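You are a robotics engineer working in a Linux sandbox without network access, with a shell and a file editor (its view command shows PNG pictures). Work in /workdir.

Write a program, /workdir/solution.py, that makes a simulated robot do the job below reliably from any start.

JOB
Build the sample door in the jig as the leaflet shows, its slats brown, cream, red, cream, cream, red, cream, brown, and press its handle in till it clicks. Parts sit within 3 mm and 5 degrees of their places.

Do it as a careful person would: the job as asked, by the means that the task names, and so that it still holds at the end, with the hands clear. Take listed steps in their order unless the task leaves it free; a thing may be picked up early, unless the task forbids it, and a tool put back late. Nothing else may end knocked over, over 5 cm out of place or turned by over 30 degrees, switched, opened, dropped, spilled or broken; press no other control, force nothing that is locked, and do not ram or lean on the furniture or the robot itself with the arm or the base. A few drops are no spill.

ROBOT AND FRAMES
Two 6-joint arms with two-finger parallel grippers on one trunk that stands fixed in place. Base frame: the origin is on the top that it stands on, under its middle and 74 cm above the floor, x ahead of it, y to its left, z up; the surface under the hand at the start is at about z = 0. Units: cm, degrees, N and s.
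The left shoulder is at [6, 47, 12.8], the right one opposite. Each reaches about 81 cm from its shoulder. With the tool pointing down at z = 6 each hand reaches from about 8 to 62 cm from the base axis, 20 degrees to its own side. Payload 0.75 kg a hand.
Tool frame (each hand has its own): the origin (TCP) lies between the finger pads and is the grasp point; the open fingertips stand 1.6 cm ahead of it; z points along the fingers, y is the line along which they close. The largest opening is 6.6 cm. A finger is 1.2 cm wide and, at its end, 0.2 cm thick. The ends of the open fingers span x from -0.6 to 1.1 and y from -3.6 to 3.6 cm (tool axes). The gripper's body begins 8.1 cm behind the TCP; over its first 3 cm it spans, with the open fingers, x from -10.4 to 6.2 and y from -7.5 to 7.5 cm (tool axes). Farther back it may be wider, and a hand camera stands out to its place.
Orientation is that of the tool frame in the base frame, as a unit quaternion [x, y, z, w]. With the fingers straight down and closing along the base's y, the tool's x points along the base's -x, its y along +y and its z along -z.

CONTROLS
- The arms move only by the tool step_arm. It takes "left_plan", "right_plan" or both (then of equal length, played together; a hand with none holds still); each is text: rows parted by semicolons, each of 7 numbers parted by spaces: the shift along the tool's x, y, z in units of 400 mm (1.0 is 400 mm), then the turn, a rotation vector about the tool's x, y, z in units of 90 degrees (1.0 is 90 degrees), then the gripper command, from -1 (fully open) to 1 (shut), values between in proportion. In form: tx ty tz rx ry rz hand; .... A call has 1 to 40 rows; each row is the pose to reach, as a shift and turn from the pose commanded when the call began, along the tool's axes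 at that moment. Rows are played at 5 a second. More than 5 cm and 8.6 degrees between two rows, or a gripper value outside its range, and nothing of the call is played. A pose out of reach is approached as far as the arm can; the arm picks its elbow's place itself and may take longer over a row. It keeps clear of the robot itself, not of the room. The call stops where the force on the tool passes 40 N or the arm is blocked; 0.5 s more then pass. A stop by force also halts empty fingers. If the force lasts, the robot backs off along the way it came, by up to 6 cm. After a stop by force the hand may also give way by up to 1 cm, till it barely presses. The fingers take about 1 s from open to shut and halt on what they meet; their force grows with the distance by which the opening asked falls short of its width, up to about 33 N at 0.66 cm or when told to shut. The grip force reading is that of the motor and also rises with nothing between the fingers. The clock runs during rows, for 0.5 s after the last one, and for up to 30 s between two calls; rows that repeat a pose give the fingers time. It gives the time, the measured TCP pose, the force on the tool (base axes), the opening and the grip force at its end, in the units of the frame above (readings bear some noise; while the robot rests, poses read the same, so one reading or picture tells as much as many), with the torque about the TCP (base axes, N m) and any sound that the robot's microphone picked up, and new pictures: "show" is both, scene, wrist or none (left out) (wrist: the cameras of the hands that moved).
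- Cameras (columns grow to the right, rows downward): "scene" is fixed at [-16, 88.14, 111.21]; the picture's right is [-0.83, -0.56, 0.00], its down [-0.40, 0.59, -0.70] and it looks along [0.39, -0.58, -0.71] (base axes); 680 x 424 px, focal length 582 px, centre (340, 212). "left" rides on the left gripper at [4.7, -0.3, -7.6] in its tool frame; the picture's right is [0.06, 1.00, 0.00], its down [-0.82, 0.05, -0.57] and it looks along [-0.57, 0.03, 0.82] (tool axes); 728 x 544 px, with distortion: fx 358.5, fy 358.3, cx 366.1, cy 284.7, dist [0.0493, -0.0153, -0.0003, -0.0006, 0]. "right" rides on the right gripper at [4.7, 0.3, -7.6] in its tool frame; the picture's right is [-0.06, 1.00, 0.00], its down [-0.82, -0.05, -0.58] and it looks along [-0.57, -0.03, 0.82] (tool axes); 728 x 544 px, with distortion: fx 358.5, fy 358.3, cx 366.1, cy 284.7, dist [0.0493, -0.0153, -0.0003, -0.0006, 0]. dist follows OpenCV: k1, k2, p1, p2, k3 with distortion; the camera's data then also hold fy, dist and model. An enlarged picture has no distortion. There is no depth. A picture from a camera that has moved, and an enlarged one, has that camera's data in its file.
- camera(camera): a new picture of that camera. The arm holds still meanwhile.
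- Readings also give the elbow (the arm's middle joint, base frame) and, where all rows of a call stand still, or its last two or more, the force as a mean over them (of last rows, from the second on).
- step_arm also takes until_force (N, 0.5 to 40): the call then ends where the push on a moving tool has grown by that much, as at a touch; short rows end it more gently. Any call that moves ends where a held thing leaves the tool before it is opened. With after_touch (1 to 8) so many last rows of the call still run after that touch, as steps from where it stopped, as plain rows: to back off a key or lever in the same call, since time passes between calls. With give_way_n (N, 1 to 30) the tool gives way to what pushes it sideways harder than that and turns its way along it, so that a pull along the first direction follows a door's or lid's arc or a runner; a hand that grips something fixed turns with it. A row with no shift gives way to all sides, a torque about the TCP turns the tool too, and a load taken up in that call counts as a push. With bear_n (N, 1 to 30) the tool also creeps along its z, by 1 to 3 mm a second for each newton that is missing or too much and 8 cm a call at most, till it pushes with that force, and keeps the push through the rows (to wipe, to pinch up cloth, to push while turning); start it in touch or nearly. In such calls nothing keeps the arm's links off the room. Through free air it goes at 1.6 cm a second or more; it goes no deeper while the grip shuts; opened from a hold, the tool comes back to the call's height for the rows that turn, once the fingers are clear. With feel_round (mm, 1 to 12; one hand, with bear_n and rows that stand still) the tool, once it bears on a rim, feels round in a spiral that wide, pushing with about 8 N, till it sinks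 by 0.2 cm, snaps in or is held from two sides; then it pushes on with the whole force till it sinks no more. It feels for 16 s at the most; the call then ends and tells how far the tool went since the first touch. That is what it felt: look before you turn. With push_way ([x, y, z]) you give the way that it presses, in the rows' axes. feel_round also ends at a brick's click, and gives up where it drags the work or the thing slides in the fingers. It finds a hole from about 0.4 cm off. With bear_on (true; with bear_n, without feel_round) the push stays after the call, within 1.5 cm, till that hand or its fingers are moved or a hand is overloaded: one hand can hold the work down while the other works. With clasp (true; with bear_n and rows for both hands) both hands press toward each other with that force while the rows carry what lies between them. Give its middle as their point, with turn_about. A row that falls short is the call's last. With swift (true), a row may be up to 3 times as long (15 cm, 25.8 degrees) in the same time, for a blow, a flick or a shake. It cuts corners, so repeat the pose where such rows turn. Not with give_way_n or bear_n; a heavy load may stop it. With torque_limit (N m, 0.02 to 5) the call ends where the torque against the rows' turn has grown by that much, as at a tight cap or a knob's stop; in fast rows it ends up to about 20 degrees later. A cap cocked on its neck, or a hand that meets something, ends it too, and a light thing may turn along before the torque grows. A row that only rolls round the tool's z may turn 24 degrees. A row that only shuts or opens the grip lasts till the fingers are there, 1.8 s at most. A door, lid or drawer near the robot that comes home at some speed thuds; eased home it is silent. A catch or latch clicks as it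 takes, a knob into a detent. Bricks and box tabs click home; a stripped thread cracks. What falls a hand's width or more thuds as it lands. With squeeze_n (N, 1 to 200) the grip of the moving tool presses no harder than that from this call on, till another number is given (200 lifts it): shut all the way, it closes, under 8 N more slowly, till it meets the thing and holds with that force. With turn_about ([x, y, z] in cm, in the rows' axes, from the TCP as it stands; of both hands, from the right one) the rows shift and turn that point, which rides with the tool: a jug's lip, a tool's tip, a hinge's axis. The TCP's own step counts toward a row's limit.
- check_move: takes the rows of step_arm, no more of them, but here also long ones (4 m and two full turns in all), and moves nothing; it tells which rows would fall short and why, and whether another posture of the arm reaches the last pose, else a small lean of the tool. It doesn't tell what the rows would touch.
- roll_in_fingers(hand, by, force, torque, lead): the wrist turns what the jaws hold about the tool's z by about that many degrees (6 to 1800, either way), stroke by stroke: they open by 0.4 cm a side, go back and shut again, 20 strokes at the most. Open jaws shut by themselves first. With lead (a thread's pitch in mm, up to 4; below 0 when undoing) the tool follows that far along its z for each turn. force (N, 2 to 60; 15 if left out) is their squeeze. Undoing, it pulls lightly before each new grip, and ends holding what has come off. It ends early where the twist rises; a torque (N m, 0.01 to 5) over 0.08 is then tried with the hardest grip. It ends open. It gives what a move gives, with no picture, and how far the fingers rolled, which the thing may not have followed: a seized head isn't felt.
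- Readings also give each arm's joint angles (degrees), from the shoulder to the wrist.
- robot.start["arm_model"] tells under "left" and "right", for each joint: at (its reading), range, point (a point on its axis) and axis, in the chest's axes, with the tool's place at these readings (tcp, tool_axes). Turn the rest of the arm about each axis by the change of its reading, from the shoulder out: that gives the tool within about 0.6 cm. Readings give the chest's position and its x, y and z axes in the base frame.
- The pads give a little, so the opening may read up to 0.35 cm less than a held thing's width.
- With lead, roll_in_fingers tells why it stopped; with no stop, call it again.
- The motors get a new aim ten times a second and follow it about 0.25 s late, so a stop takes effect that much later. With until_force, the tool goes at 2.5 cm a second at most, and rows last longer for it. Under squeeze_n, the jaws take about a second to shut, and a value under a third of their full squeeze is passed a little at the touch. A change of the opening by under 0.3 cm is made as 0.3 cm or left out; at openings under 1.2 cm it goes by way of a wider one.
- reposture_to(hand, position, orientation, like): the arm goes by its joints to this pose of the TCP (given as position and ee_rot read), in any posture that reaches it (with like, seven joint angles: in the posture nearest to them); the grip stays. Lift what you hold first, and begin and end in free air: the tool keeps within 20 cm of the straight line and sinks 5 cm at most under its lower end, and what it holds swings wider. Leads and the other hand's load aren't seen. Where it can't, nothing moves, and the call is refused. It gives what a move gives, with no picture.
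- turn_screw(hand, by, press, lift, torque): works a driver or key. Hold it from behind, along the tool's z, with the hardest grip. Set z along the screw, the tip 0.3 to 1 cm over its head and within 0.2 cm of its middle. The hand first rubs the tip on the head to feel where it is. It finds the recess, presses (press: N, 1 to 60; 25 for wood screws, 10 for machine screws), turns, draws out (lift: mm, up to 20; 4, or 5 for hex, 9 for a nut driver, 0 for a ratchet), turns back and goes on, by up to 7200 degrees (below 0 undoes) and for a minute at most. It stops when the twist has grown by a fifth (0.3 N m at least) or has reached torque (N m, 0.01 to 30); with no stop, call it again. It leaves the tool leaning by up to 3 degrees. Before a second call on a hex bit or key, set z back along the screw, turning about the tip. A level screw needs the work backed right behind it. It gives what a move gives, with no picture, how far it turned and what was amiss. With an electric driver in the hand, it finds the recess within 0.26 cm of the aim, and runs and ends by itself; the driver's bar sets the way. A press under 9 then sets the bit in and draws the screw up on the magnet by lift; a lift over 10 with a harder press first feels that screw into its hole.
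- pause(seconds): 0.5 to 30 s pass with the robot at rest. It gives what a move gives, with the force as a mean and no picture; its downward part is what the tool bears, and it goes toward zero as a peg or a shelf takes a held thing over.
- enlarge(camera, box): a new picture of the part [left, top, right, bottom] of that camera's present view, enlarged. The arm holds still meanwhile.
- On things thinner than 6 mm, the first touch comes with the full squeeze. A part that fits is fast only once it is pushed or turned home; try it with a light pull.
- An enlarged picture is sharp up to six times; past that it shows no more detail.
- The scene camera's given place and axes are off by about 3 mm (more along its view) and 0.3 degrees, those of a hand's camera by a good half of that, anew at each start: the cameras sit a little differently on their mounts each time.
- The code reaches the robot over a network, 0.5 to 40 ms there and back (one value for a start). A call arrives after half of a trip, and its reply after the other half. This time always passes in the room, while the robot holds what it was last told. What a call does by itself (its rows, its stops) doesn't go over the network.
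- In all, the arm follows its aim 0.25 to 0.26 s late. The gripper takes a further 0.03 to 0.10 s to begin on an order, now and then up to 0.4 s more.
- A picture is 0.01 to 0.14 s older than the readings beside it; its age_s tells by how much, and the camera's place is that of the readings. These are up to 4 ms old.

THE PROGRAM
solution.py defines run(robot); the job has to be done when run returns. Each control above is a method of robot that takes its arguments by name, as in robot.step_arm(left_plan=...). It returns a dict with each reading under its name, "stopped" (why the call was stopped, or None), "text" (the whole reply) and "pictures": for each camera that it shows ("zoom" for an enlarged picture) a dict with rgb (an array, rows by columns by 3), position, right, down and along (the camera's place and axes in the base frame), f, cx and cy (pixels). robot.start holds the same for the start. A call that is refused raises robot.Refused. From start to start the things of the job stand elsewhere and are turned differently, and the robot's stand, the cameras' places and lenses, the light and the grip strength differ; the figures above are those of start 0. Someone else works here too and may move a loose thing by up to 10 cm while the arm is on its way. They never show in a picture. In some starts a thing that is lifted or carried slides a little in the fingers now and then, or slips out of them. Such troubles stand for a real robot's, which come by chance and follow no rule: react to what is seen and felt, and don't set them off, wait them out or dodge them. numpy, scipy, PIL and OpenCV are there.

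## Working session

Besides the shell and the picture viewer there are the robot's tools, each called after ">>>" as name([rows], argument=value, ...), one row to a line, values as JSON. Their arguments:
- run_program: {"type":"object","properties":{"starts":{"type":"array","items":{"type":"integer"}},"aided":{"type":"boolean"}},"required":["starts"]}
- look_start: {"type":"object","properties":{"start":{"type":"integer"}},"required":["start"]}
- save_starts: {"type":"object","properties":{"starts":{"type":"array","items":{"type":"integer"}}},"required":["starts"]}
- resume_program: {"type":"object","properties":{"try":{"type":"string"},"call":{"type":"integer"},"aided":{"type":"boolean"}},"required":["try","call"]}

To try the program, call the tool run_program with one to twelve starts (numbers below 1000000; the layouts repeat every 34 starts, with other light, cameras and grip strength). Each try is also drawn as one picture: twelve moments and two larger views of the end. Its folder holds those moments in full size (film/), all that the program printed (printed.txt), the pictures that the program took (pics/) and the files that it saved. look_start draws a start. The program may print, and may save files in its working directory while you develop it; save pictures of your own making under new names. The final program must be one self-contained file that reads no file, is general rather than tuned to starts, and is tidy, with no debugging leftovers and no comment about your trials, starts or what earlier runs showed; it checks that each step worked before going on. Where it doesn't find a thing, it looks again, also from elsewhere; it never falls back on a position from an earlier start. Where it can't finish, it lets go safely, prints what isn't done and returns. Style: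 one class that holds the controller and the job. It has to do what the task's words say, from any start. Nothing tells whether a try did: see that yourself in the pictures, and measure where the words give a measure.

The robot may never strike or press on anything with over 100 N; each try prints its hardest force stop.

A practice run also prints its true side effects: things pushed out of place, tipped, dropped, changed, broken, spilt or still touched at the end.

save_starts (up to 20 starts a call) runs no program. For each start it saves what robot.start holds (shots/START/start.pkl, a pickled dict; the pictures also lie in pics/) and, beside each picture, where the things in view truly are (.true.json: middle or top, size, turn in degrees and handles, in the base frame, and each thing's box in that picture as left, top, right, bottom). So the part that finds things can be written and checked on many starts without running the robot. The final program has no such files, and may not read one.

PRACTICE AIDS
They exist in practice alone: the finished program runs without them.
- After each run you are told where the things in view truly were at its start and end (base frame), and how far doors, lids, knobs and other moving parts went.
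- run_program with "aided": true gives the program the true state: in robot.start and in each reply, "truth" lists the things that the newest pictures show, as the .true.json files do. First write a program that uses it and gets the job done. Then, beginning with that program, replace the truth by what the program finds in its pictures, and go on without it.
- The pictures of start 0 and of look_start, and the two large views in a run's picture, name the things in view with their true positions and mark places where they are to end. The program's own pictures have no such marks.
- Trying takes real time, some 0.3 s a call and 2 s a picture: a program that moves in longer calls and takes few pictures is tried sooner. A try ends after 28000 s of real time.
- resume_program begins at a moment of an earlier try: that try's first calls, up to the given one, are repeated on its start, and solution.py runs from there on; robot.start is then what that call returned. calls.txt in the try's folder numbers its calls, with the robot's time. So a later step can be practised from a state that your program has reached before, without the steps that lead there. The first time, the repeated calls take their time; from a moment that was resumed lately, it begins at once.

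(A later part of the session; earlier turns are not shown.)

```bash
cd /workdir; cat src/a_geometry.py
```

```text
"""Builds the slatted sample door in its jig and presses its handle in.

Lengths are in cm and angles in degrees. A pose is a 4 x 4 matrix; most helpers also take stacks of them.
A part's own frame lies in its middle, with x along it, y through its thickness and z across its height.
"""
import itertools
from collections import Counter
from contextlib import suppress
from functools import cache
from types import SimpleNamespace as Record

import cv2
import numpy as np
from scipy.linalg import block_diag
from scipy.ndimage import maximum_filter
from scipy.spatial.transform import Rotation


# ---------------------------------------------------------------- geometry

def shift(x, y, z):
    T = np.tile(np.eye(4), np.broadcast(x, y, z).shape + (1, 1))
    T[..., 0, 3], T[..., 1, 3], T[..., 2, 3] = x, y, z
    return T


def turn(axis, angle):
    """A turn about the axis "x", "y" or "z"."""
    i, j = {"x": (1, 2), "y": (2, 0), "z": (0, 1)}[axis]
    angle = np.radians(angle)
    T = np.tile(np.eye(4), angle.shape + (1, 1))
    T[..., i, i] = T[..., j, j] = np.cos(angle)
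    T[..., j, i], T[..., i, j] = np.sin(angle), -np.sin(angle)
    return T


def pose_of(step):
    """The pose of six numbers: a shift and a rotation vector."""
    step = np.array(step, float)
    T = shift(step[..., 0], step[..., 1], step[..., 2])
    turns = Rotation.from_rotvec(step[..., 3:].reshape(-1, 3), degrees=True).as_matrix()
    T[..., :3, :3] = turns.reshape(T[..., :3, :3].shape)
    return T


def step_of(T):
    turns = Rotation.from_matrix(T[..., :3, :3].reshape(-1, 3, 3)).as_rotvec(degrees=True)
    return np.concatenate([T[..., :3, 3], turns.reshape(T[..., :3, 3].shape)], -1)


def frame(position, axes):
    T = shift(*position)
    T[:3, :3] = Rotation.from_matrix(np.column_stack(axes)).as_matrix()
    return T


def inverse(T):
    return np.linalg.inv(T)


def carry(T, points):
    return np.asarray(points, float) @ np.swapaxes(T[..., :3, :3], -1, -2) + T[..., None, :3, 3]


def length(vectors):
    return np.linalg.norm(vectors, axis=-1)


def among(thing, things):
    return any(thing is other for other in things)


def unit(vectors):
    return vectors / np.maximum(length(vectors), 1e-9)[..., None]


def apart(A, B):
    """The distance and the angle between two poses."""
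    step = step_of(inverse(A) @ B)
    return length(step[..., :3]), length(step[..., 3:])


def between(A, B, shares):
    return A @ pose_of(np.multiply.outer(shares, step_of(inverse(A) @ B)))


def box(x, y, z):
    """A box as its low and high corner; a single number stands for the span from minus to plus that."""
    return np.array([sorted(s) if np.ndim(s) else (-s, s) for s in (x, y, z)], float).T


def mirrored(boxes, axis):
    boxes = np.array(boxes).reshape(-1, 2, 3)
    return np.concatenate([boxes, np.sort(boxes * (1 - 2 * np.eye(3)["xyz".index(axis)]), axis=1)])


def corners(bounds):
    return np.array(list(itertools.product(*bounds.T)))


def spheres_in(boxes):
    """Spheres (x, y, z, radius) that roughly fill these boxes."""
    spheres = []
    for low, high in boxes:
        radius = (high - low).min() / 2
        spans = [np.linspace(a + radius, b - radius, 1 + int(np.ceil((b - a - 2.2 * radius) / max(1.5 * radius, 0.9))))
                 for a, b in zip(low, high)]
        spheres += [(*centre, 1.15 * radius) for centre in itertools.product(*spans)]
    return np.array(spheres)


def edge_sites(boxes, spacing):
    """Short pieces of the edges of a union of boxes: middle, half span, outward direction and edge number."""
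    cuts = [np.unique(np.r_[boxes[:, :, k].ravel().round(4), -1e3, 1e3]) for k in range(3)]
    cells = np.stack(np.meshgrid(*[(c[1:] + c[:-1]) / 2 for c in cuts], indexing="ij"), -1)[..., None, :]
    filled = ((cells > boxes[:, 0]) & (cells < boxes[:, 1])).all(-1).any(-1)
    sites = []
    for a, b, c in ((0, 1, 2), (1, 2, 0), (2, 0, 1)):
        grid = filled.transpose(a, b, c)
        for j, k in np.ndindex(grid.shape[1] - 1, grid.shape[2] - 1):
            first = 0
            for around, run in itertools.groupby(map(tuple, grid[:, j:j + 2, k:k + 2].reshape(-1, 4))):
                last = first + len(list(run))
                start, span, first = cuts[a][first], cuts[a][last] - cuts[a][first], last
                if sum(around) % 2 == 0 or span < 0.25:
                    continue
                count, edge = int(np.ceil(span / spacing)), len(sites)
                for n in range(count):
                    site = np.zeros((3, 3))
                    site[0, [a, b, c]] = start + span * (n + 0.5) / count, cuts[b][j + 1], cuts[c][k + 1]
                    site[1, a] = 0.36 * span / count
                    site[2, [b, c]] = np.array(around) @ [(1, 1), (1, -1), (-1, 1), (-1, -1)]
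                    site[0] -= site[2] * BEVEL * (sum(around) == 1)
                    sites.append((*site.ravel(), edge, sum(around)))
    sites = np.array(sites)
    return Record(middle=sites[:, :3], half=sites[:, 3:6], out=sites[:, 6:9], edge=sites[:, 9].astype(int),
                  convex=sites[:, 10] == 1)


def top_spots(boxes, up, count=48):
    """Points spread over what shows of a union of boxes from the side up."""
    low, high, axis = boxes[:, 0].min(0), boxes[:, 1].max(0), np.argmax(np.abs(up))
    spots = low + (high - low) * (np.arange(4 * count)[:, None] * (0.618034, 0.754878, 0.56984) % 1)
    over = np.delete((spots[:, None] > boxes[:, 0] + 0.2) & (spots[:, None] < boxes[:, 1] - 0.2), axis, -1).all(-1)
    spots[:, axis] = up[axis] * np.where(over, (up[axis] * boxes[:, :, axis]).max(1), -np.inf).max(1)
    return spots[over.any(1)][:count]


def shape(*groups, flips="", spacing=1.5, hollow=0.0):
    """A rigid shape made of boxes.

    flips names the axes about which half a turn leaves it as it is; hollow is half the length of a slot in its top.
    """
    boxes = np.concatenate([np.reshape(group, (-1, 2, 3)) for group in groups])
    bounds = np.array([boxes[:, 0].min(0), boxes[:, 1].max(0)])
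    tops = {up: top_spots(boxes, up) for up in ((0, 0, 1), (0, 1, 0), (0, -1, 0))}
    return Record(boxes=boxes, bounds=bounds, half=bounds[1], sites=edge_sites(boxes, spacing), hollow=hollow,
                  tops={up: spots for up, spots in tops.items() if len(spots)},
                  flips=np.array([np.eye(4)] + [turn(axis, 180) for axis in flips]))


def top_of(model, pose):
    return model.tops[max(model.tops, key=lambda up: pose[2, :3] @ up)]


def solids(pairs):
    """Packs pairs of a pose and its boxes for tests on all the boxes at once."""
    pairs = [(T, np.reshape(boxes, (-1, 2, 3))) for T, boxes in pairs]
    boxes = np.concatenate([boxes for _, boxes in pairs])
    poses = np.concatenate([np.tile(T, (len(boxes), 1, 1)) for T, boxes in pairs]) @ shift(*boxes.mean(1).T)
    half = (boxes[:, 1] - boxes[:, 0]) / 2
    return Record(into=inverse(poses)[:, :3].astype(np.float32), half=half.astype(np.float32),
                  middle=poses[:, :3, 3], reach=np.einsum("mij,mj->mi", abs(poses[:, :3, :3]), half))


def into_solids(packed, points, chosen=slice(None)):
    """The points in the frame of each box, as (axis, box, point)."""
    into = packed.into[chosen].transpose(1, 0, 2)
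    return into[..., :3] @ points.T.astype(np.float32) + into[..., 3:]


def gap_to(packed, centres, radii, limit=6.0):
    """For each row of spheres, its least distance from the boxes, up to the limit."""
    points, pad = centres.reshape(-1, 3), radii.max() + limit
    near = ((packed.middle + packed.reach > points.min(0) - pad)
            & (packed.middle - packed.reach < points.max(0) + pad)).all(1)
    beyond = np.maximum(abs(into_solids(packed, points, near)) - packed.half[near].T[..., None], 0)
    gaps = np.sqrt((beyond * beyond).sum(0).min(0, initial=1e4)).reshape(centres.shape[:-1]) - radii
    return np.minimum(gaps.min(-1), limit)


def hidden(packed, points, eye):
    """Which points have a box between them and the eye."""
    start, end = into_solids(packed, points), into_solids(packed, eye[None])
    way = np.where(abs(end - start) < 1e-6, 1e-6, end - start)
    middle, span = -start / way, packed.half.T[..., None] / abs(way)
    enter, leave = (middle - span).max(0), (middle + span).min(0)
    return ((leave > np.maximum(enter, 0)) & (enter < 1) & (leave < 1)).any(0)


# ---------------------------------------------------------------- the job

BEVEL = 0.015
SHAPES = {
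    "slat": shape(box(7.44, 0.65, 0.8), box(8.25, 0.3, 0.8), flips="xyz"),
    "rail": shape(box(7.46, 0.95, 1.5), box(8.25, 0.3, 1.5), flips="xyz"),
    "slotted rail": shape(box(7.46, 0.95, (-1.5, 0.3)), mirrored(box(7.46, (0.18, 0.95), 1.5), "y"),
                          mirrored([box((3.03, 7.46), 0.95, 1.5), box((3.03, 8.25), 0.3, 1.5)], "x"),
                          flips="z", hollow=3),
    "stile": shape(box(12, 0.95, (-1.6, 0.72)), mirrored(box(12, (0.35, 0.95), 1.6), "y"), flips="z", hollow=12),
    "handle": shape(box(4.2, 0.57, (0.9, 2.02)), box(4.0, 0.69, (-1.14, -0.87)), box(3.0, 0.15, (-2.05, -1.0)),
                    mirrored(box((2.4, 3.2), 0.1, 1.0), "x"), flips="z", spacing=1.0),
    "stand": shape(mirrored(box(5, (0.25, 1.8), (0, 1.15)), "y"), mirrored(box((3.1, 5), 1.8, (0, 1.15)), "x"), flips="z"),
    "jig": shape(box(15, 4.95, (0, 0.82)), box(7.47, 3, (0, 3)), mirrored(box(13.5, (1.005, 3), (0, 3)), "y"),
                 mirrored([box((10.76, 13.5), 3, (0, 3)), box((10.76, 13), 2.15, (0, 6.85)),
                           *mirrored(box((9.15, 13), (1.005, 2.15), (0, 6.85)), "y")], "x"), spacing=2.0),
    "leaflet": shape(box(21, (0, 0.2), (0, 29.7)), spacing=3.0),
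}
# How each thing may lie on the bench; the parts come in the first way and may fall into the others.
RESTS = {
    "slat": [shift(0, 0, 0.8), shift(0, 0, 0.65) @ turn("x", 90)],
    "rail": [shift(0, 0, 1.5), shift(0, 0, 0.95) @ turn("x", 90)],
    "slotted rail": [shift(0, 0, 1.5), shift(0, 0, 0.95) @ turn("x", 90)],
    "stile": [shift(0, 0, 0.95) @ turn("x", 90), shift(0, 0, 1.6)],
    "handle": [shift(0, 0, 0.67) @ turn("x", 92)],
    "stand": [np.eye(4)],
    "jig": [np.eye(4)],
    "leaflet": [turn("x", -27)],
}
SLATS = ("brown", "cream", "red", "cream", "cream", "red", "cream", "brown")
STEPS = ([("stile", "oak")] * 2 + [("rail", "oak")] + [("slat", stuff) for stuff in SLATS[:4]] + [("rail", "oak")]
         + [("slat", stuff) for stuff in SLATS[4:]] + [("slotted rail", "oak"), ("handle", "brass")])
JIG_HULL = np.concatenate([[box(16.5, 4.95, (0, 0.9)), box(13.5, 3, (0, 3))],
                           mirrored(box((9.15, 13), 2.15, (0, 6.85)), "x")])
POCKET_MIDDLE, POCKET_FLOOR, POCKET_TOP, DECK, DOOR_TOP, HANDLE_RISE = 9.115, 0.82, 6.85, 3.0, 24.82, 1.15
DOOR_HULL = box(12.2, 2.5, (0, DOOR_TOP + 1.5))
# How a part enters its opening, in the opening's frame: the corner of its foot that goes first, that corner's key
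# poses (along, across, up, pitch, roll), the depth that shows it is in, what a camera must see and what it enlarges.
ENTRIES = {
    "stile": Record(corner=(1.6, 0.95), depth=0.8, sights=corners(box((-2.4, 4.1), 2.5, (-4, 7))),
                    window=box((-2.4, 4.1), 2.5, (-4, 7)),
                    keys=[(-0.45, -0.25, 0.6, 0, 9), (-0.45, -0.25, -0.13, 0, 9), (-0.45, 0.25, -0.18, 0, 9),
                          (-0.45, 0.25, -0.7, 0, 7), (-0.45, 0.1, -1.3, -1, 3), (-0.45, 0, -1.9, -2, 0)]),
    "rail": Record(corner=(8, 0.3), depth=0.5, sights=np.vstack([corners(b) for b in mirrored(box((7, 11), 1.2, 1.5), "x")]),
                   window=box(11, 1.5, (-2, 4)),
                   keys=[(-0.3, -0.25, 0.5, 2.5, 8), (-0.3, -0.25, -0.15, 2.5, 8), (-0.3, 0.45, -0.45, 2.7, 8),
                         (0.2, 0, -0.5, 2.9, 8), (0.2, -0.25, -0.5, 2.7, 8), (0.2, -0.25, -0.5, 1.25, 8),
                         (0.2, 0.45, -0.6, 0.35, 7), (0, 0, -1.2, 0, 0)]),
    "handle": Record(corner=(3, 0.15), depth=0.25, sights=corners(box(4.5, 1, (0, 3))), window=box(7, 1.5, (-2, 5)),
                     keys=[(-0.5, -0.25, 0.5, 7, 12), (-0.5, -0.25, -0.15, 7, 12), (-0.5, 0.4, -0.35, 7, 12),
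                           (-0.5, 0.1, -0.45, 7, 0), (0.35, 0, -0.45, 7, 0), (0.35, 0, -0.55, 0, 0), (-0.05, 0, -0.75, 0, 0)]),
}


# ---------------------------------------------------------------- the robot

HANDS = ("left", "right")
OTHER = {"left": "right", "right": "left"}
SIDE = {"left": 1, "right": -1}
ELBOW, FOREARM, WRIST = (5.955, 0, 30.0), 30.0, 19.98
JOINT_RANGE = np.array([(-172, -100, 24, -170, 8, -170), (172, 68, 172, 170, 122, 170)])
OPEN = 6.6
UPPER_ARM_BOXES = np.array([box(3.5, 3.5, (-3, 27)), box((-3, 9), 3.5, (24, 33.5))])
FOREARM_BOXES = np.array([box(3, 3, (-3, 33))])
HAND_BOXES = np.array([box(1.8, 7.5, (-10.2, -7.5)), box((-3.8, 1.5), 2.2, (-13.5, -8.7)),
                       box((-11.5, -6.7), 2.2, (-13.8, -9.6)), box((-7, -3), 2.2, (-13.8, -11.5)),
                       box((1.7, 6.2), 1.2, (-9.7, -7.3)), box(3.7, 3.7, (-23, -13.5))])
FURNITURE = np.array([box((-30, 6), 6, (0, 6)), box((-40, 4), 4.5, (0, 110)), box((-4.5, 16.5), (36.5, 57.5), (0, 3)),
                      box((-4.5, 16.5), (-57.5, -36.5), (0, 3))])
TABLE = box(200, 200, (-50, 0))
UNSEEN_BACK = np.array([box((43, 150), 150, (0, 14)), box((50, 150), 150, (0, 28)), box((60, 150), 150, (0, 150))])


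def shoulder_of(hand):
    return shift(6, 47 * SIDE[hand], 12.8)


def link_poses(shoulder, joints):
    """The poses of upper arm, forearm and tool."""
    q = np.moveaxis(joints, -1, 0)
    upper = shoulder @ turn("z", q[0]) @ turn("y", q[1])
    fore = upper @ shift(*ELBOW) @ turn("y", q[2]) @ turn("z", q[3])
    return upper, fore, fore @ shift(0, 0, FOREARM) @ turn("y", q[4]) @ turn("z", q[5]) @ shift(0, 0, WRIST)


def joints_for(shoulder, tool):
    """The joint angles for a tool pose, elbow up; a pose beyond reach gives a stretched arm."""
    tool = inverse(shoulder) @ tool
    x, y, z = np.moveaxis(tool[..., :3, 3] - WRIST * tool[..., :3, 2], -1, 0)
    upper, far, lean = length(ELBOW), np.sqrt(x * x + y * y + z * z), np.arctan2(np.hypot(x, y), z)
    at_shoulder = np.arccos(np.clip((upper ** 2 + far ** 2 - FOREARM ** 2) / (2 * upper * far), -1, 1))
    at_wrist = np.arccos(np.clip((FOREARM ** 2 + far ** 2 - upper ** 2) / (2 * FOREARM * far), -1, 1))
    pan, lift, slope = np.degrees([np.arctan2(y, x), lean - at_shoulder - np.arctan2(ELBOW[0], ELBOW[2]),
                                   lean + at_wrist])
    rest = turn("y", -slope) @ turn("z", -pan) @ tool
    wrist = np.degrees([np.arctan2(rest[..., 1, 2], rest[..., 0, 2]), np.arccos(np.clip(rest[..., 2, 2], -1, 1)),
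                        np.arctan2(rest[..., 2, 1], -rest[..., 2, 0])])
    return np.stack([pan, lift, slope - lift, *wrist], -1)


def slack(joints):
    """How many degrees the nearest joint is from the end of its range."""
    return np.minimum(joints - JOINT_RANGE[0], JOINT_RANGE[1] - joints).min(-1)


def gravity_load(joints):
    """The rough torque of the arm's own weight on each joint, in N m."""
    upper, fore, tool = link_poses(np.eye(4), joints)
    elbow, wrist = fore[..., :3, 3], tool[..., :3, 3] - WRIST * tool[..., :3, 2]
    hand = 9 * (tool @ [-0.8, 0, -10, 1])[..., :3]
    arm = hand + 7 * (elbow + wrist) / 2
    levers = [0 * hand, arm + 8 * elbow / 2, arm - 16 * elbow, hand - 9 * wrist, hand - 9 * wrist, hand - 9 * wrist]
    axes = [upper[..., :3, 1]] * 3 + [fore[..., :3, 2], fore[..., :3, 1], tool[..., :3, 2]]
    return np.stack([(np.cross(lever, [0, 0, -0.01]) * axis).sum(-1) for lever, axis in zip(levers, axes)], -1)


def finger_boxes(opening):
    """Both tapering fingers and their sliders, as slices."""
    slices = [box((0.1 - 0.424 * b, 1.1 + 0.273 * b), (0, min(0.15 + 0.33 * b, 2)), (1.6 - b, 1.6 - a))
              for a, b in itertools.pairwise((0, 0.7, 1.5, 2.5, 3.6, 5, 7))] + [box(2.2, (0.5, 2.7), (-8, -5.4))]
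    return mirrored(np.array(slices) + (0, opening / 2, 0), "y")


def finger_spheres(opening):
    spheres = []
    for back in (0.2, 0.6, 1.2, 2, 3, 4.2, 5.6, 7, 8.5):
        wide = min(back, 6.6)
        radius, low, high = min(0.12 + 0.17 * back, 1.3), 0.1 - 0.424 * wide, 1.1 + 0.273 * wide
        spheres += [(x, side * (opening / 2 + radius), 1.6 - back, radius * (1 + 0.04 * back))
                    for x in np.linspace(low + radius, high - radius, 3) for side in (-1, 1)]
    return np.array(spheres)


ARM_SPHERES = [spheres_in(boxes) + (0, 0, 0, 0.3) for boxes in (UPPER_ARM_BOXES[1:], FOREARM_BOXES, HAND_BOXES)]

HAND_CORNERS = np.concatenate([corners(bounds) for bounds in HAND_BOXES])
# The roll and skew of the hand against a part that it picks up, in the order in which they are tried.
TWISTS = [[(0, 0)], [(-15, 0), (15, 0)], [(-28, 0), (28, 0)], [(0, -20), (0, 20)], [(0, -38), (0, 38)],
          list(itertools.product((-20, 20), (-35, 35)))]


@cache
def grasps_for(kind):
    """The ways to hold a part, as tool poses in its frame: from which side, at which spot and with what lean.

    Plans made with these keep a margin, since a part never comes to lie in the hand quite as planned.
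    """
    grasps, handle = [], kind == "handle"
    half, middle = (np.array([4.2, 0.6, 0.6]), shift(0, 0, 1.45)) if handle else (SHAPES[kind].half, np.eye(4))
    packed, hand = solids([(np.eye(4), SHAPES[kind].bounds)]), ARM_SPHERES[2]
    for side in range(4):
        spots = {"stile": range(-8, 9, 2), "handle": [(-3, 0, 3), (-1, 0, 1), (), (-1, 0, 1)][side]}.get(
            kind, (-5, -4, -3, -1, 0, 1, 3, 4, 5))
        width, depth = 2 * half[1 + side % 2], min(half[2 - side % 2] - 0.22, 0.75)
        for spot, lean, flip in itertools.product(spots, (-45, -35, -25, -12, 0, 12, 25, 35, 45), (0, 180)):
            pose = (middle @ turn("x", 90 * side) @ shift(spot, 0, -depth) @ turn("y", lean)
                    @ shift(-0.5 * np.sign(lean), 0, 0) @ turn("x", 180) @ turn("z", flip) @ shift(-0.6, 0, -1.6))
            if gap_to(packed, carry(pose, hand[:, :3]), hand[:, 3]) > 0.3:
                grasps.append(Record(pose=pose, middle=middle, side=side, spot=spot, lean=lean, width=width,
                                     spare=1.1 if handle and side % 2 else 2.3, margin=1))
    return grasps
```

```bash
cd /workdir; cat src/b_vision.py
```

```text
# ---------------------------------------------------------------- fitting shapes to pictures

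def view_of(picture):
    tone = cv2.GaussianBlur(16 * np.sqrt(picture["rgb"].astype(np.float32)), (0, 0), 0.7)
    lens = picture.get("dist")
    return Record(rgb=picture["rgb"], tone=tone, size=np.array(tone.shape[1::-1]), screens=[],
                  pose=frame(picture["position"], [picture[axis] for axis in ("right", "down", "along")]),
                  focal=np.array([picture["f"], picture.get("fy", picture["f"])]),
                  centre=np.array([picture["cx"], picture["cy"]]) - 0.5, lens=np.zeros(4) if lens is None else lens[:4])


def project(view, points, pose=None):
    """The pixels of points; those behind the camera land far outside the picture."""
    local = carry(inverse(view.pose if pose is None else pose), points)
    x, y = np.moveaxis(local[..., :2] / np.maximum(local[..., 2:], 0.5), -1, 0)
    k1, k2, p1, p2 = view.lens
    r = np.minimum(x * x + y * y, 2.5)
    scale = 1 + k1 * r + k2 * r * r
    bent = np.stack([x * scale + 2 * p1 * x * y + p2 * (r + 2 * x * x),
                     y * scale + 2 * p2 * x * y + p1 * (r + 2 * y * y)], -1)
    return np.where(local[..., 2:] > 0.5, bent * view.focal + view.centre, -1e4)


def in_picture(view, pixels, border=3):
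    return ((pixels > border) & (pixels < view.size - border)).all(-1)


def sample(image, pixels):
    places = pixels.reshape(len(pixels), -1, 2).astype(np.float32)
    values = cv2.remap(image, places, None, cv2.INTER_LINEAR, borderMode=cv2.BORDER_REPLICATE)
    return values.reshape(*pixels.shape[:-1], -1)


def screens_of(view, bodies):
    return solids([(view.pose @ T, boxes) for T, boxes in view.screens] + [(b.pose, b.shape.boxes) for b in bodies])


def freedom(movers, about, spread):
    """Lets views and bodies move together in the frame about, by six standard deviations or a matrix root."""
    root = np.diag(spread)[:, np.nonzero(spread)[0]] if np.ndim(spread) == 1 else spread
    return Record(movers=movers, about=about.copy(), root=np.array(root, float))


def visible_sites(view, bodies, others, freedoms):
    """The edge pieces that a view should show, and how each freedom moves them across themselves, in pixels."""
    packed, rows = screens_of(view, bodies + others), []
    for number, body in enumerate(bodies):
        sites, R = body.shape.sites, body.pose[:3, :3]
        middle, half = carry(body.pose, sites.middle), sites.half @ R.T
        ends = np.stack([middle - half, middle + half])
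        pixels = project(view, ends)
        seen = in_picture(view, pixels).all(0) & (length(pixels[1] - pixels[0]) > 1.5)
        for end in ends:
            seen[seen] = ~hidden(packed, (end + 0.06 * sites.out @ R.T)[seen], view.pose[:3, 3])
        middle, along = middle[seen], (pixels[1] - pixels[0])[seen] / 2
        pixel, normal = project(view, middle), unit(along[:, ::-1] * (-1, 1))
        pull = np.stack([((project(view, middle + 1e-3 * e) - pixel) * normal).sum(-1) * 1e3 for e in np.eye(3)], -1)
        slopes = []
        for free in freedoms:
            sign = any(m is body for m in free.movers) - any(m is view for m in free.movers)
            twist = np.radians(np.cross(middle - free.about[:3, 3], pull))
            slopes.append(sign * np.hstack([pull @ free.about[:3, :3], twist @ free.about[:3, :3]]) @ free.root)
        rows.append((pixel, along, normal, np.hstack(slopes), length(pull), sites.edge[seen] + 1000 * number))
    return Record(**dict(zip(("pixel", "along", "normal", "slope", "scale", "edge"), map(np.concatenate, zip(*rows)))))


def edge_strength(view, sites, offsets):
    """The colour step across each site at these offsets, with only its peaks kept apart, in units of the noise."""
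    line = sites.pixel[:, None] + np.linspace(-1, 1, 7)[:, None] * sites.along[:, None]
    across = offsets[:, None] * sites.normal[:, None]
    sides = [sample(view.tone, line[:, None] + (across + side * sites.normal[:, None])[:, :, None]).mean(2)
             for side in (-0.75, 0.75)]
    strength = length(sides[1] - sides[0]) / view.noise
    peak = np.zeros(strength.shape, bool)
    peak[:, 1:-1] = (strength[:, 1:-1] >= strength[:, 2:]) & (strength[:, 1:-1] > strength[:, :-2])
    return strength, peak & in_picture(view, sites.pixel[:, None] + across, 1)


def edge_candidates(view, sites):
    """For each edge of the shapes, the straight lines in the picture that it may be."""
    reach = int(np.clip(3 * length(sites.slope).max(), 5, 70))
    strength, peak = edge_strength(view, sites, np.arange(-reach, reach + 1.0))
    evidence = np.where(peak, np.clip(np.log(strength / 2.5 + 1e-6), -0.5, 1.6), -0.5)
    evidence = np.maximum(evidence, maximum_filter(evidence, (1, 3)) * 0.8 - 0.1)
    evidence = np.pad(evidence, ((0, 0), (reach + 2, reach + 2)), constant_values=-0.5)
    lines = []
    for edge in np.unique(sites.edge):
        index = np.nonzero(sites.edge == edge)[0]
        slope, run = sites.slope[index[[0, -1]]], length(sites.pixel[index] - sites.pixel[index[0]])
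        spread, swing = length(slope.mean(0)) + 1, length(slope[1] - slope[0]) / 2 + 0.3
        offset, tilt = np.meshgrid(*[np.arange(-n, n + 1) for n in np.minimum([3 * spread, 3 * swing], reach).astype(int)])
        place = offset[..., None] + tilt[..., None] * (2 * run / max(run[-1], 1e-6) - 1)
        score = evidence[index, np.rint(place).astype(int) + 2 * reach + 2].sum(-1) * 2.2 / len(index) ** 0.5
        rank = score - 0.5 * (offset / spread) ** 2 - 0.5 * (tilt / swing) ** 2
        good = (rank == maximum_filter(rank, (5, 3))) & (score > 0.7)
        best = np.argsort(-rank[good])[:7]
        if len(best):
            lines.append(Record(slope=slope, ends=np.stack([offset - tilt, offset + tilt], -1)[good][best],
                                score=score[good][best], noise=0.9 + 0.03 * spread + 0.015 * sites.scale[index].mean()))
    return lines


def best_match(lines, start, width=150):
    """Beam search for the choice of lines that one motion explains best."""
    mean, spread, score = -start[None], np.eye(len(start))[None], np.zeros(1)
    for line in sorted(lines, key=lambda line: -line.score.max()):
        cross = spread @ line.slope.T
        weight = inverse(line.slope @ cross + line.noise ** 2 * np.eye(2))
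        miss = line.ends - (mean @ line.slope.T)[:, None]
        gain = (line.score - 0.5 * (miss @ weight * miss).sum(-1)
                + 0.5 * np.log(np.linalg.det(weight) * line.noise ** 4)[:, None])
        sure = (np.linalg.det(weight) * line.noise ** 4 > 0.1) & (gain.max(1) > 0)
        options = score[:, None] + np.c_[np.where(sure, -1e3, 0), np.where(gain > -4, gain, -1e3)]
        keep = np.argsort(-options.ravel())[:width]
        parent, choice = np.divmod(keep[options.ravel()[keep] > options.max() - 40], options.shape[1])
        blend = (cross @ weight)[parent] * (choice > 0)[:, None, None]
        mean = mean[parent] + (blend @ miss[parent, choice - 1][..., None])[..., 0]
        spread, score = spread[parent] - blend @ np.swapaxes(cross[parent], 1, 2), options[parent, choice]
    return start + mean[0]


def fit_edges(views, bodies, others, freedoms):
    """Moves views and bodies, as their freedoms allow, till the bodies' edges lie on those in the pictures.

    The other bodies only hide edges. Each body gets the number of its pieces of edge that were in view and the
    share of them that was found; each freedom gets its step and the covariance that is left of that step.
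    """
    starts = {id(mover): (mover, mover.pose.copy()) for free in freedoms for mover in free.movers}
    cuts = np.cumsum([0] + [free.root.shape[1] for free in freedoms])
    state = np.zeros(cuts[-1])
    offsets = np.arange(-4, 4.1, 0.5)
    for view in views:
        view.noise = max(1.0, np.median(length(view.tone[::5, 2::5] - view.tone[::5, :-2:5])) * 0.5)
    for tolerance in (None, None, 1.5, 1.0, 0.7, 0.7):
        sights = [(view, visible_sites(view, bodies, others, freedoms)) for view in views]
        sights = [(view, sites) for view, sites in sights if len(sites.edge)]
        if tolerance is None:
            state = best_match([line for sight in sights for line in edge_candidates(*sight)], state)
        else:
            normal, pull, tally = np.eye(len(state)), -state, np.zeros((2, len(bodies)))
            for view, sites in sights:
                strength, peak = edge_strength(view, sites, offsets)
                noise = tolerance * (0.8 + 0.01 * sites.scale)
                near = peak * np.minimum(strength, 8) / (1 + (offsets / noise[:, None]) ** 2)
                pick = np.clip(near.argmax(1), 1, len(offsets) - 2)
                low, top, high = (strength[np.arange(len(pick)), pick + k] for k in (-1, 0, 1))
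                miss = offsets[pick] + np.clip(0.25 * (low - high) / np.minimum(low - 2 * top + high, -1e-6), -0.5, 0.5)
                real = np.clip(top / 3 - 0.6, 0, 1) * peak.any(1)
                weight = real / (noise ** 2 + miss ** 2)
                normal += sites.slope.T @ (sites.slope * weight[:, None])
                pull += sites.slope.T @ (weight * miss)
                found = (real > 0.3) & (abs(miss) < 2 * noise)
                tally += [np.bincount(sites.edge // 1000, w, len(bodies)) for w in (None, found)]
            state = state + np.linalg.solve(normal, pull)
        for mover, pose in starts.values():
            mover.pose = pose
        for free, a, b in zip(freedoms, cuts, cuts[1:]):
            free.step = free.root @ state[a:b]
            for mover in free.movers:
                mover.pose = free.about @ pose_of(free.step) @ inverse(free.about) @ mover.pose
    for free, a, b in zip(freedoms, cuts, cuts[1:]):
        free.left = free.root @ inverse(normal)[a:b, a:b] @ free.root.T
    for body, shown, found in zip(bodies, *tally):
        body.shown, body.found = shown, found / max(shown, 1)


# ---------------------------------------------------------------- finding things in a picture

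EDGE_BINS = 12
# How much lighter, redder and yellower than the bench each stuff looks, as logarithms.
TINTS = {
    "bench": box((-1.2, 0.17), (-0.09, 0.055), 0.13),
    "cream": box((0.11, 1), (-0.17, 0.08), (-0.11, 0.3)),
    "red": box((-1.5, 0.2), (0.28, 1), (-0.2, 0.4)),
    "brown": box((-2, -0.2), (0.05, 0.28), (-0.2, 0.2)),
    "oak": box((-1.3, -0.04), (0.025, 0.22), (-0.2, 0.17)),
    "brass": box(3, (-0.3, 0.6), (0.25, 3)),
    "green": box((-1.3, 0.2), (-0.7, -0.16), 0.3),
    "paper": box((-0.45, 1.5), (-0.3, 0.02), (-0.7, -0.1)),
}
STUFFS = {"slat": ("cream", "red", "brown"), "rail": ("oak",), "slotted rail": ("oak",), "stile": ("oak",),
          "handle": ("brass",), "stand": ("green",), "jig": ("green",), "leaflet": ("paper",)}


def on_level(view, pixels, height):
    """The points at this height that the pixels show; rays that never get there land far away."""
    matrix = np.array([[view.focal[0], 0, view.centre[0]], [0, view.focal[1], view.centre[1]], [0, 0, 1]])
    flat = cv2.undistortPoints(pixels.reshape(-1, 1, 2).astype(float), matrix, np.array(view.lens, float))[:, 0]
    rays = (np.c_[flat, np.ones(len(flat))] @ view.pose[:3, :3].T).reshape(pixels.shape[:-1] + (3,))
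    return view.pose[:3, 3] + rays * (height - view.pose[2, 3]) / np.minimum(rays[..., 2:], -1e-3)


def tints_of(view, bench):
    """How much lighter, redder and yellower each pixel is than the bench around it; bench marks every fourth pixel."""
    red, green, blue = np.moveaxis(2 * np.log(view.tone + 8), -1, 0)
    tints = np.dstack([green, red - green, green - blue])
    coarse, unclipped = tints[2::4, 2::4], view.tone[2::4, 2::4, 0] < 252
    wooden = bench & unclipped & (coarse[..., 1] > 0.02) & (coarse[..., 2] > 0.03)
    base = np.zeros_like(coarse) + np.median(coarse[wooden] if wooden.any() else coarse.reshape(-1, 3), 0)
    for spread, dark, light in ((16, -0.6, 0.4), (9, -0.3, 0.2), (6, -0.17, 0.12)):
        off = coarse - base
        off[..., 1:] *= unclipped[..., None]
        plain = bench & (abs(off[..., 1:]) < (0.04, 0.08)).all(-1) & (off[..., 0] > dark) & (off[..., 0] < light)
        sums = np.dstack([off, np.ones_like(off[..., 0])]) * plain[..., None]
        near, wide = (cv2.GaussianBlur(sums, (0, 0), s) for s in (spread, 20))
        base += np.dstack([near[..., :1] / (near[..., 3:] + 0.02), wide[..., 1:3] / (wide[..., 3:] + 0.02)])
    tints -= cv2.resize(base, view.size)
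    tints[..., 1] = np.where(view.tone[..., 0] < 252, tints[..., 1], np.maximum(tints[..., 1], 0))
    return tints


def likeness(tints, stuff):
    """From 1 where the tints lie well within those of this stuff to -1 where they lie well outside."""
    low, high = TINTS[stuff]
    return np.clip((np.minimum(tints - low, high - tints) / (0.08, 0.025, 0.05)).min(-1), -1, 1)


def look_up(view, points):
    x, y = np.moveaxis(np.rint(project(view, points)).clip(0, view.size - 1).astype(int), -1, 0)
    return view.tints[y, x], view.free[y, x]


def hollow_score(view, model, poses):
    """From 1 where a shape's slot or groove shows dark between its lips to -1 where it should show and doesn't."""
    spots = [(x, y, model.half[2]) for y in (0, -0.6, 0.6) for x in np.linspace(-0.9, 0.9, 8) * model.hollow]
    tints, seen = (a.reshape(len(poses), 3, 8, -1) for a in look_up(view, carry(poses, spots)))
    darker = tints[:, 1:, :, 0].min(1) - tints[:, 0, :, 0]
    facing = unit(carry(inverse(poses), view.pose[None, :3, 3]))[:, 0, 2]
    return (np.clip(darker / 0.12 - 1, -1, 1) * seen.all((1, 3))).mean(1) * np.clip(facing / 0.25 - 0.6, 0, 1)


def outline_score(view, model, stuffs, poses):
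    """For poses of a shape: how well the picture bears them out, the stuff that fits best and the share in view."""
    sites = model.sites
    middle, half, out = sites.middle[sites.convex], sites.half[sites.convex], sites.out[sites.convex]
    facing = unit(carry(inverse(poses), view.pose[None, :3, 3]) - middle) * out
    which, site = np.nonzero(facing.max(-1) > 0)
    front, back = facing[which, site].max(-1), facing[which, site].min(-1)
    centres, halves, outs = (carry(poses, points)[which, site] for points in (middle, middle + half, middle + 0.3 * out))
    centre, along = project(view, centres), project(view, halves) - project(view, centres)
    x, y = np.rint(centre).clip(0, view.size - 1).astype(int).T
    edge = view.edges[np.rint(np.arctan2(along[:, 1], along[:, 0]) / np.pi * EDGE_BINS).astype(int) % EDGE_BINS, y, x]
    weight = np.minimum(length(along) / 2.5, 1) * np.minimum(front / 0.3, 1) * np.where(half[site, 0] > 0, 1, 1.5)
    tints, free = look_up(view, outs)
    rim = weight * view.free[y, x] * free * (back < 0) * (centres[:, 2] < 8)

    def mean(values, weights):
        return np.bincount(which, values * weights, len(poses)) / (np.bincount(which, weights, len(poses)) + 1.5)
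    top, seen = look_up(view, carry(poses, top_of(model, poses[0])))
    fills = np.array([(likeness(top, stuff) * seen).sum(1) / (seen.sum(1) + 1.5) for stuff in stuffs])
    score = 2 * mean(edge, weight * view.free[y, x]) + 1.5 * fills.max(0) + mean(likeness(tints, "bench"), rim)
    score += 0.7 * hollow_score(view, model, poses) if model.hollow else 0
    return score / 4.5, fills.argmax(0), mean(view.free[y, x], weight)


def prepare_search(view, bodies):
    """Gives a view its line segments and maps of its edges, its tints and what the bodies and the robot leave free."""
    ground = on_level(view, np.stack(np.meshgrid(*[np.arange(2, n, 4) for n in view.size]), -1), 0.0)
    free = ~hidden(screens_of(view, bodies), ground.reshape(-1, 3), view.pose[:3, 3]).reshape(ground.shape[:2])
    free = cv2.erode(free.astype(np.uint8), np.ones((3, 3)))
    view.tints = tints_of(view, (free > 0) & (abs(ground[..., :2] - (28, 0)) < (42, 62)).all(-1))
    view.free = cv2.resize(free, view.size, interpolation=cv2.INTER_NEAREST) > 0
    view.free[:3], view.free[-3:], view.free[:, :3], view.free[:, -3:] = False, False, False, False
    gx, gy = (cv2.Sobel(view.tone, -1, *order, scale=1.5 / 8) for order in ((1, 0), (0, 1)))
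    maps, steps, total = [], np.linspace(-3.5, 3.5, 15), np.ones((1, 3))
    for angle in np.arange(EDGE_BINS) * np.pi / EDGE_BINS:
        cos, sin, streak = float(np.cos(angle)), float(np.sin(angle)), np.zeros((9, 9), np.float32)
        np.add.at(streak, tuple(np.rint(4 + np.outer((sin, cos), steps)).astype(int)), 1 / len(steps))
        across, along = (np.sqrt(cv2.transform(cv2.filter2D(a * gx + b * gy, -1, streak) ** 2, total))
                         for a, b in ((-sin, cos), (cos, sin)))
        ridge = across - 0.7 * cv2.GaussianBlur(across, (0, 0), 3.0) - along
        evidence = np.clip(np.log(np.maximum(ridge, 1e-3) / 1.5), -1, 1.2)
        maps.append(np.maximum(evidence, cv2.dilate(evidence, np.ones((3, 3))) - 0.4))
    view.edges = np.array(maps)
    finder = cv2.createLineSegmentDetector(quant=1.2)
    found = [finder.detect(view.tone[..., k].astype(np.uint8))[0] for k in (0, 2)]
    segments = np.concatenate([np.zeros((0, 1, 4))] + [lines for lines in found if lines is not None]).reshape(-1, 2, 2)
    middle = segments.mean(1).astype(int).clip(0, view.size - 1)
    view.segments = segments[view.free[middle[:, 1], middle[:, 0]] & (length(segments[:, 1] - segments[:, 0]) > 18)]


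def guesses(view, model, rest):
    """Poses of a resting shape that put one of its long level edges on a line segment of the picture."""
    sites, poses = model.sites, [np.zeros((0, 4, 4))]
    for edge in np.unique(sites.edge[sites.convex & (sites.half[:, 0] > 0)]):
        middles = sites.middle[sites.edge == edge]
        centre, half = carry(rest, middles).mean(0), len(middles) * sites.half[sites.edge == edge][0, 0] / 0.72
        ends = on_level(view, view.segments, centre[2])
        span = length(ends[:, 1] - ends[:, 0])
        ends = ends[(span > 0.4 * half) & (span < 2.3 * half) & (half > 0.6 * model.half[0])]
        ends = np.concatenate([ends, ends[:, ::-1]])
        heading = np.degrees(np.arctan2(*(ends[:, 1] - ends[:, 0]).T[1::-1]))
        for end, sign in ((0, 1), (1, -1)):
            poses.append(shift(*ends[:, end].T) @ turn("z", heading) @ shift(sign * half, 0, 0) @ shift(*-centre))
    poses = np.concatenate(poses)
    return poses[(abs(poses[:, :2, 3] - (28, 0)) < (42, 62)).all(1)]


def polish(view, kind, rest, poses, random):
    """Moves places on the bench to where the picture bears a resting thing out best; gives them as sightings."""
    model, stuffs, sway = SHAPES[kind], STUFFS[kind], (np.arange(24) % 2)[:, None]
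    for scale in (1, 0.6, 0.3, 0.15):
        along, across, angle = random.normal(0, scale, (3, 24, len(poses))) * (np.arange(24) > 0)[:, None]
        tries = poses @ shift(1.6 * along * (1 - 0.8 * sway), 0.25 * across * sway, 0) @ turn("z", 1.5 * angle * sway)
        rated = [a.reshape(24, -1) for a in outline_score(view, model, stuffs, tries.reshape(-1, 4, 4) @ rest)]
        best = (rated[0] + 0.3 * np.minimum(rated[2], 0.6)).argmax(0)
        poses, scores, choices, shares = (a[best, np.arange(len(poses))] for a in (tries, *rated))
    ranks = scores + 0.6 * shares - 0.005 * length(poses[:, :3, 3] - view.pose[:3, 3])
    return [Record(kind=kind, shape=model, pose=pose @ rest, stuff=stuffs[choice], score=score, share=share, rank=rank,
                   inspected=False)
            for pose, choice, score, share, rank in zip(poses, choices, scores, shares, ranks)]


def search(view, kind, rest, random, count=20):
    """The likely sightings of a resting thing in a prepared view."""
    poses, best = guesses(view, SHAPES[kind], rest), []
    if len(poses):
        top, seen = look_up(view, carry(poses @ rest, top_of(SHAPES[kind], rest)[::4]))
        poses = poses[np.max([((likeness(top, stuff) > 0) * seen).sum(1) for stuff in STUFFS[kind]], 0) >= 2]
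    if len(poses):
        score, _, share = outline_score(view, SHAPES[kind], STUFFS[kind], poses @ rest)
        rank = score + 0.3 * np.minimum(share, 0.6)
        while len(best) < count and rank.max() > 0.25:
            best.append(poses[rank.argmax()])
            near = inverse(best[-1]) @ poses
            rank[(abs(near[:, :2, 3]) < (3, 0.5)).all(1) & (near[:, 0, 0] > 0.995)] = -np.inf
    return polish(view, kind, rest, np.array(best), random) if best else []


def covered(view, thing, others):
    """The share of a thing's top that lies, in the picture, within the other things."""
    if not others:
        return 0.0
    eye, spots = view.pose[:3, 3], carry(thing.pose, top_of(thing.shape, thing.pose))
    beyond = eye + (spots - eye) * (1 + 8 / length(spots - eye))[:, None]
    return hidden(solids([(other.pose, other.shape.bounds + [[-0.2], [0.2]]) for other in others]), beyond, eye).mean()
```

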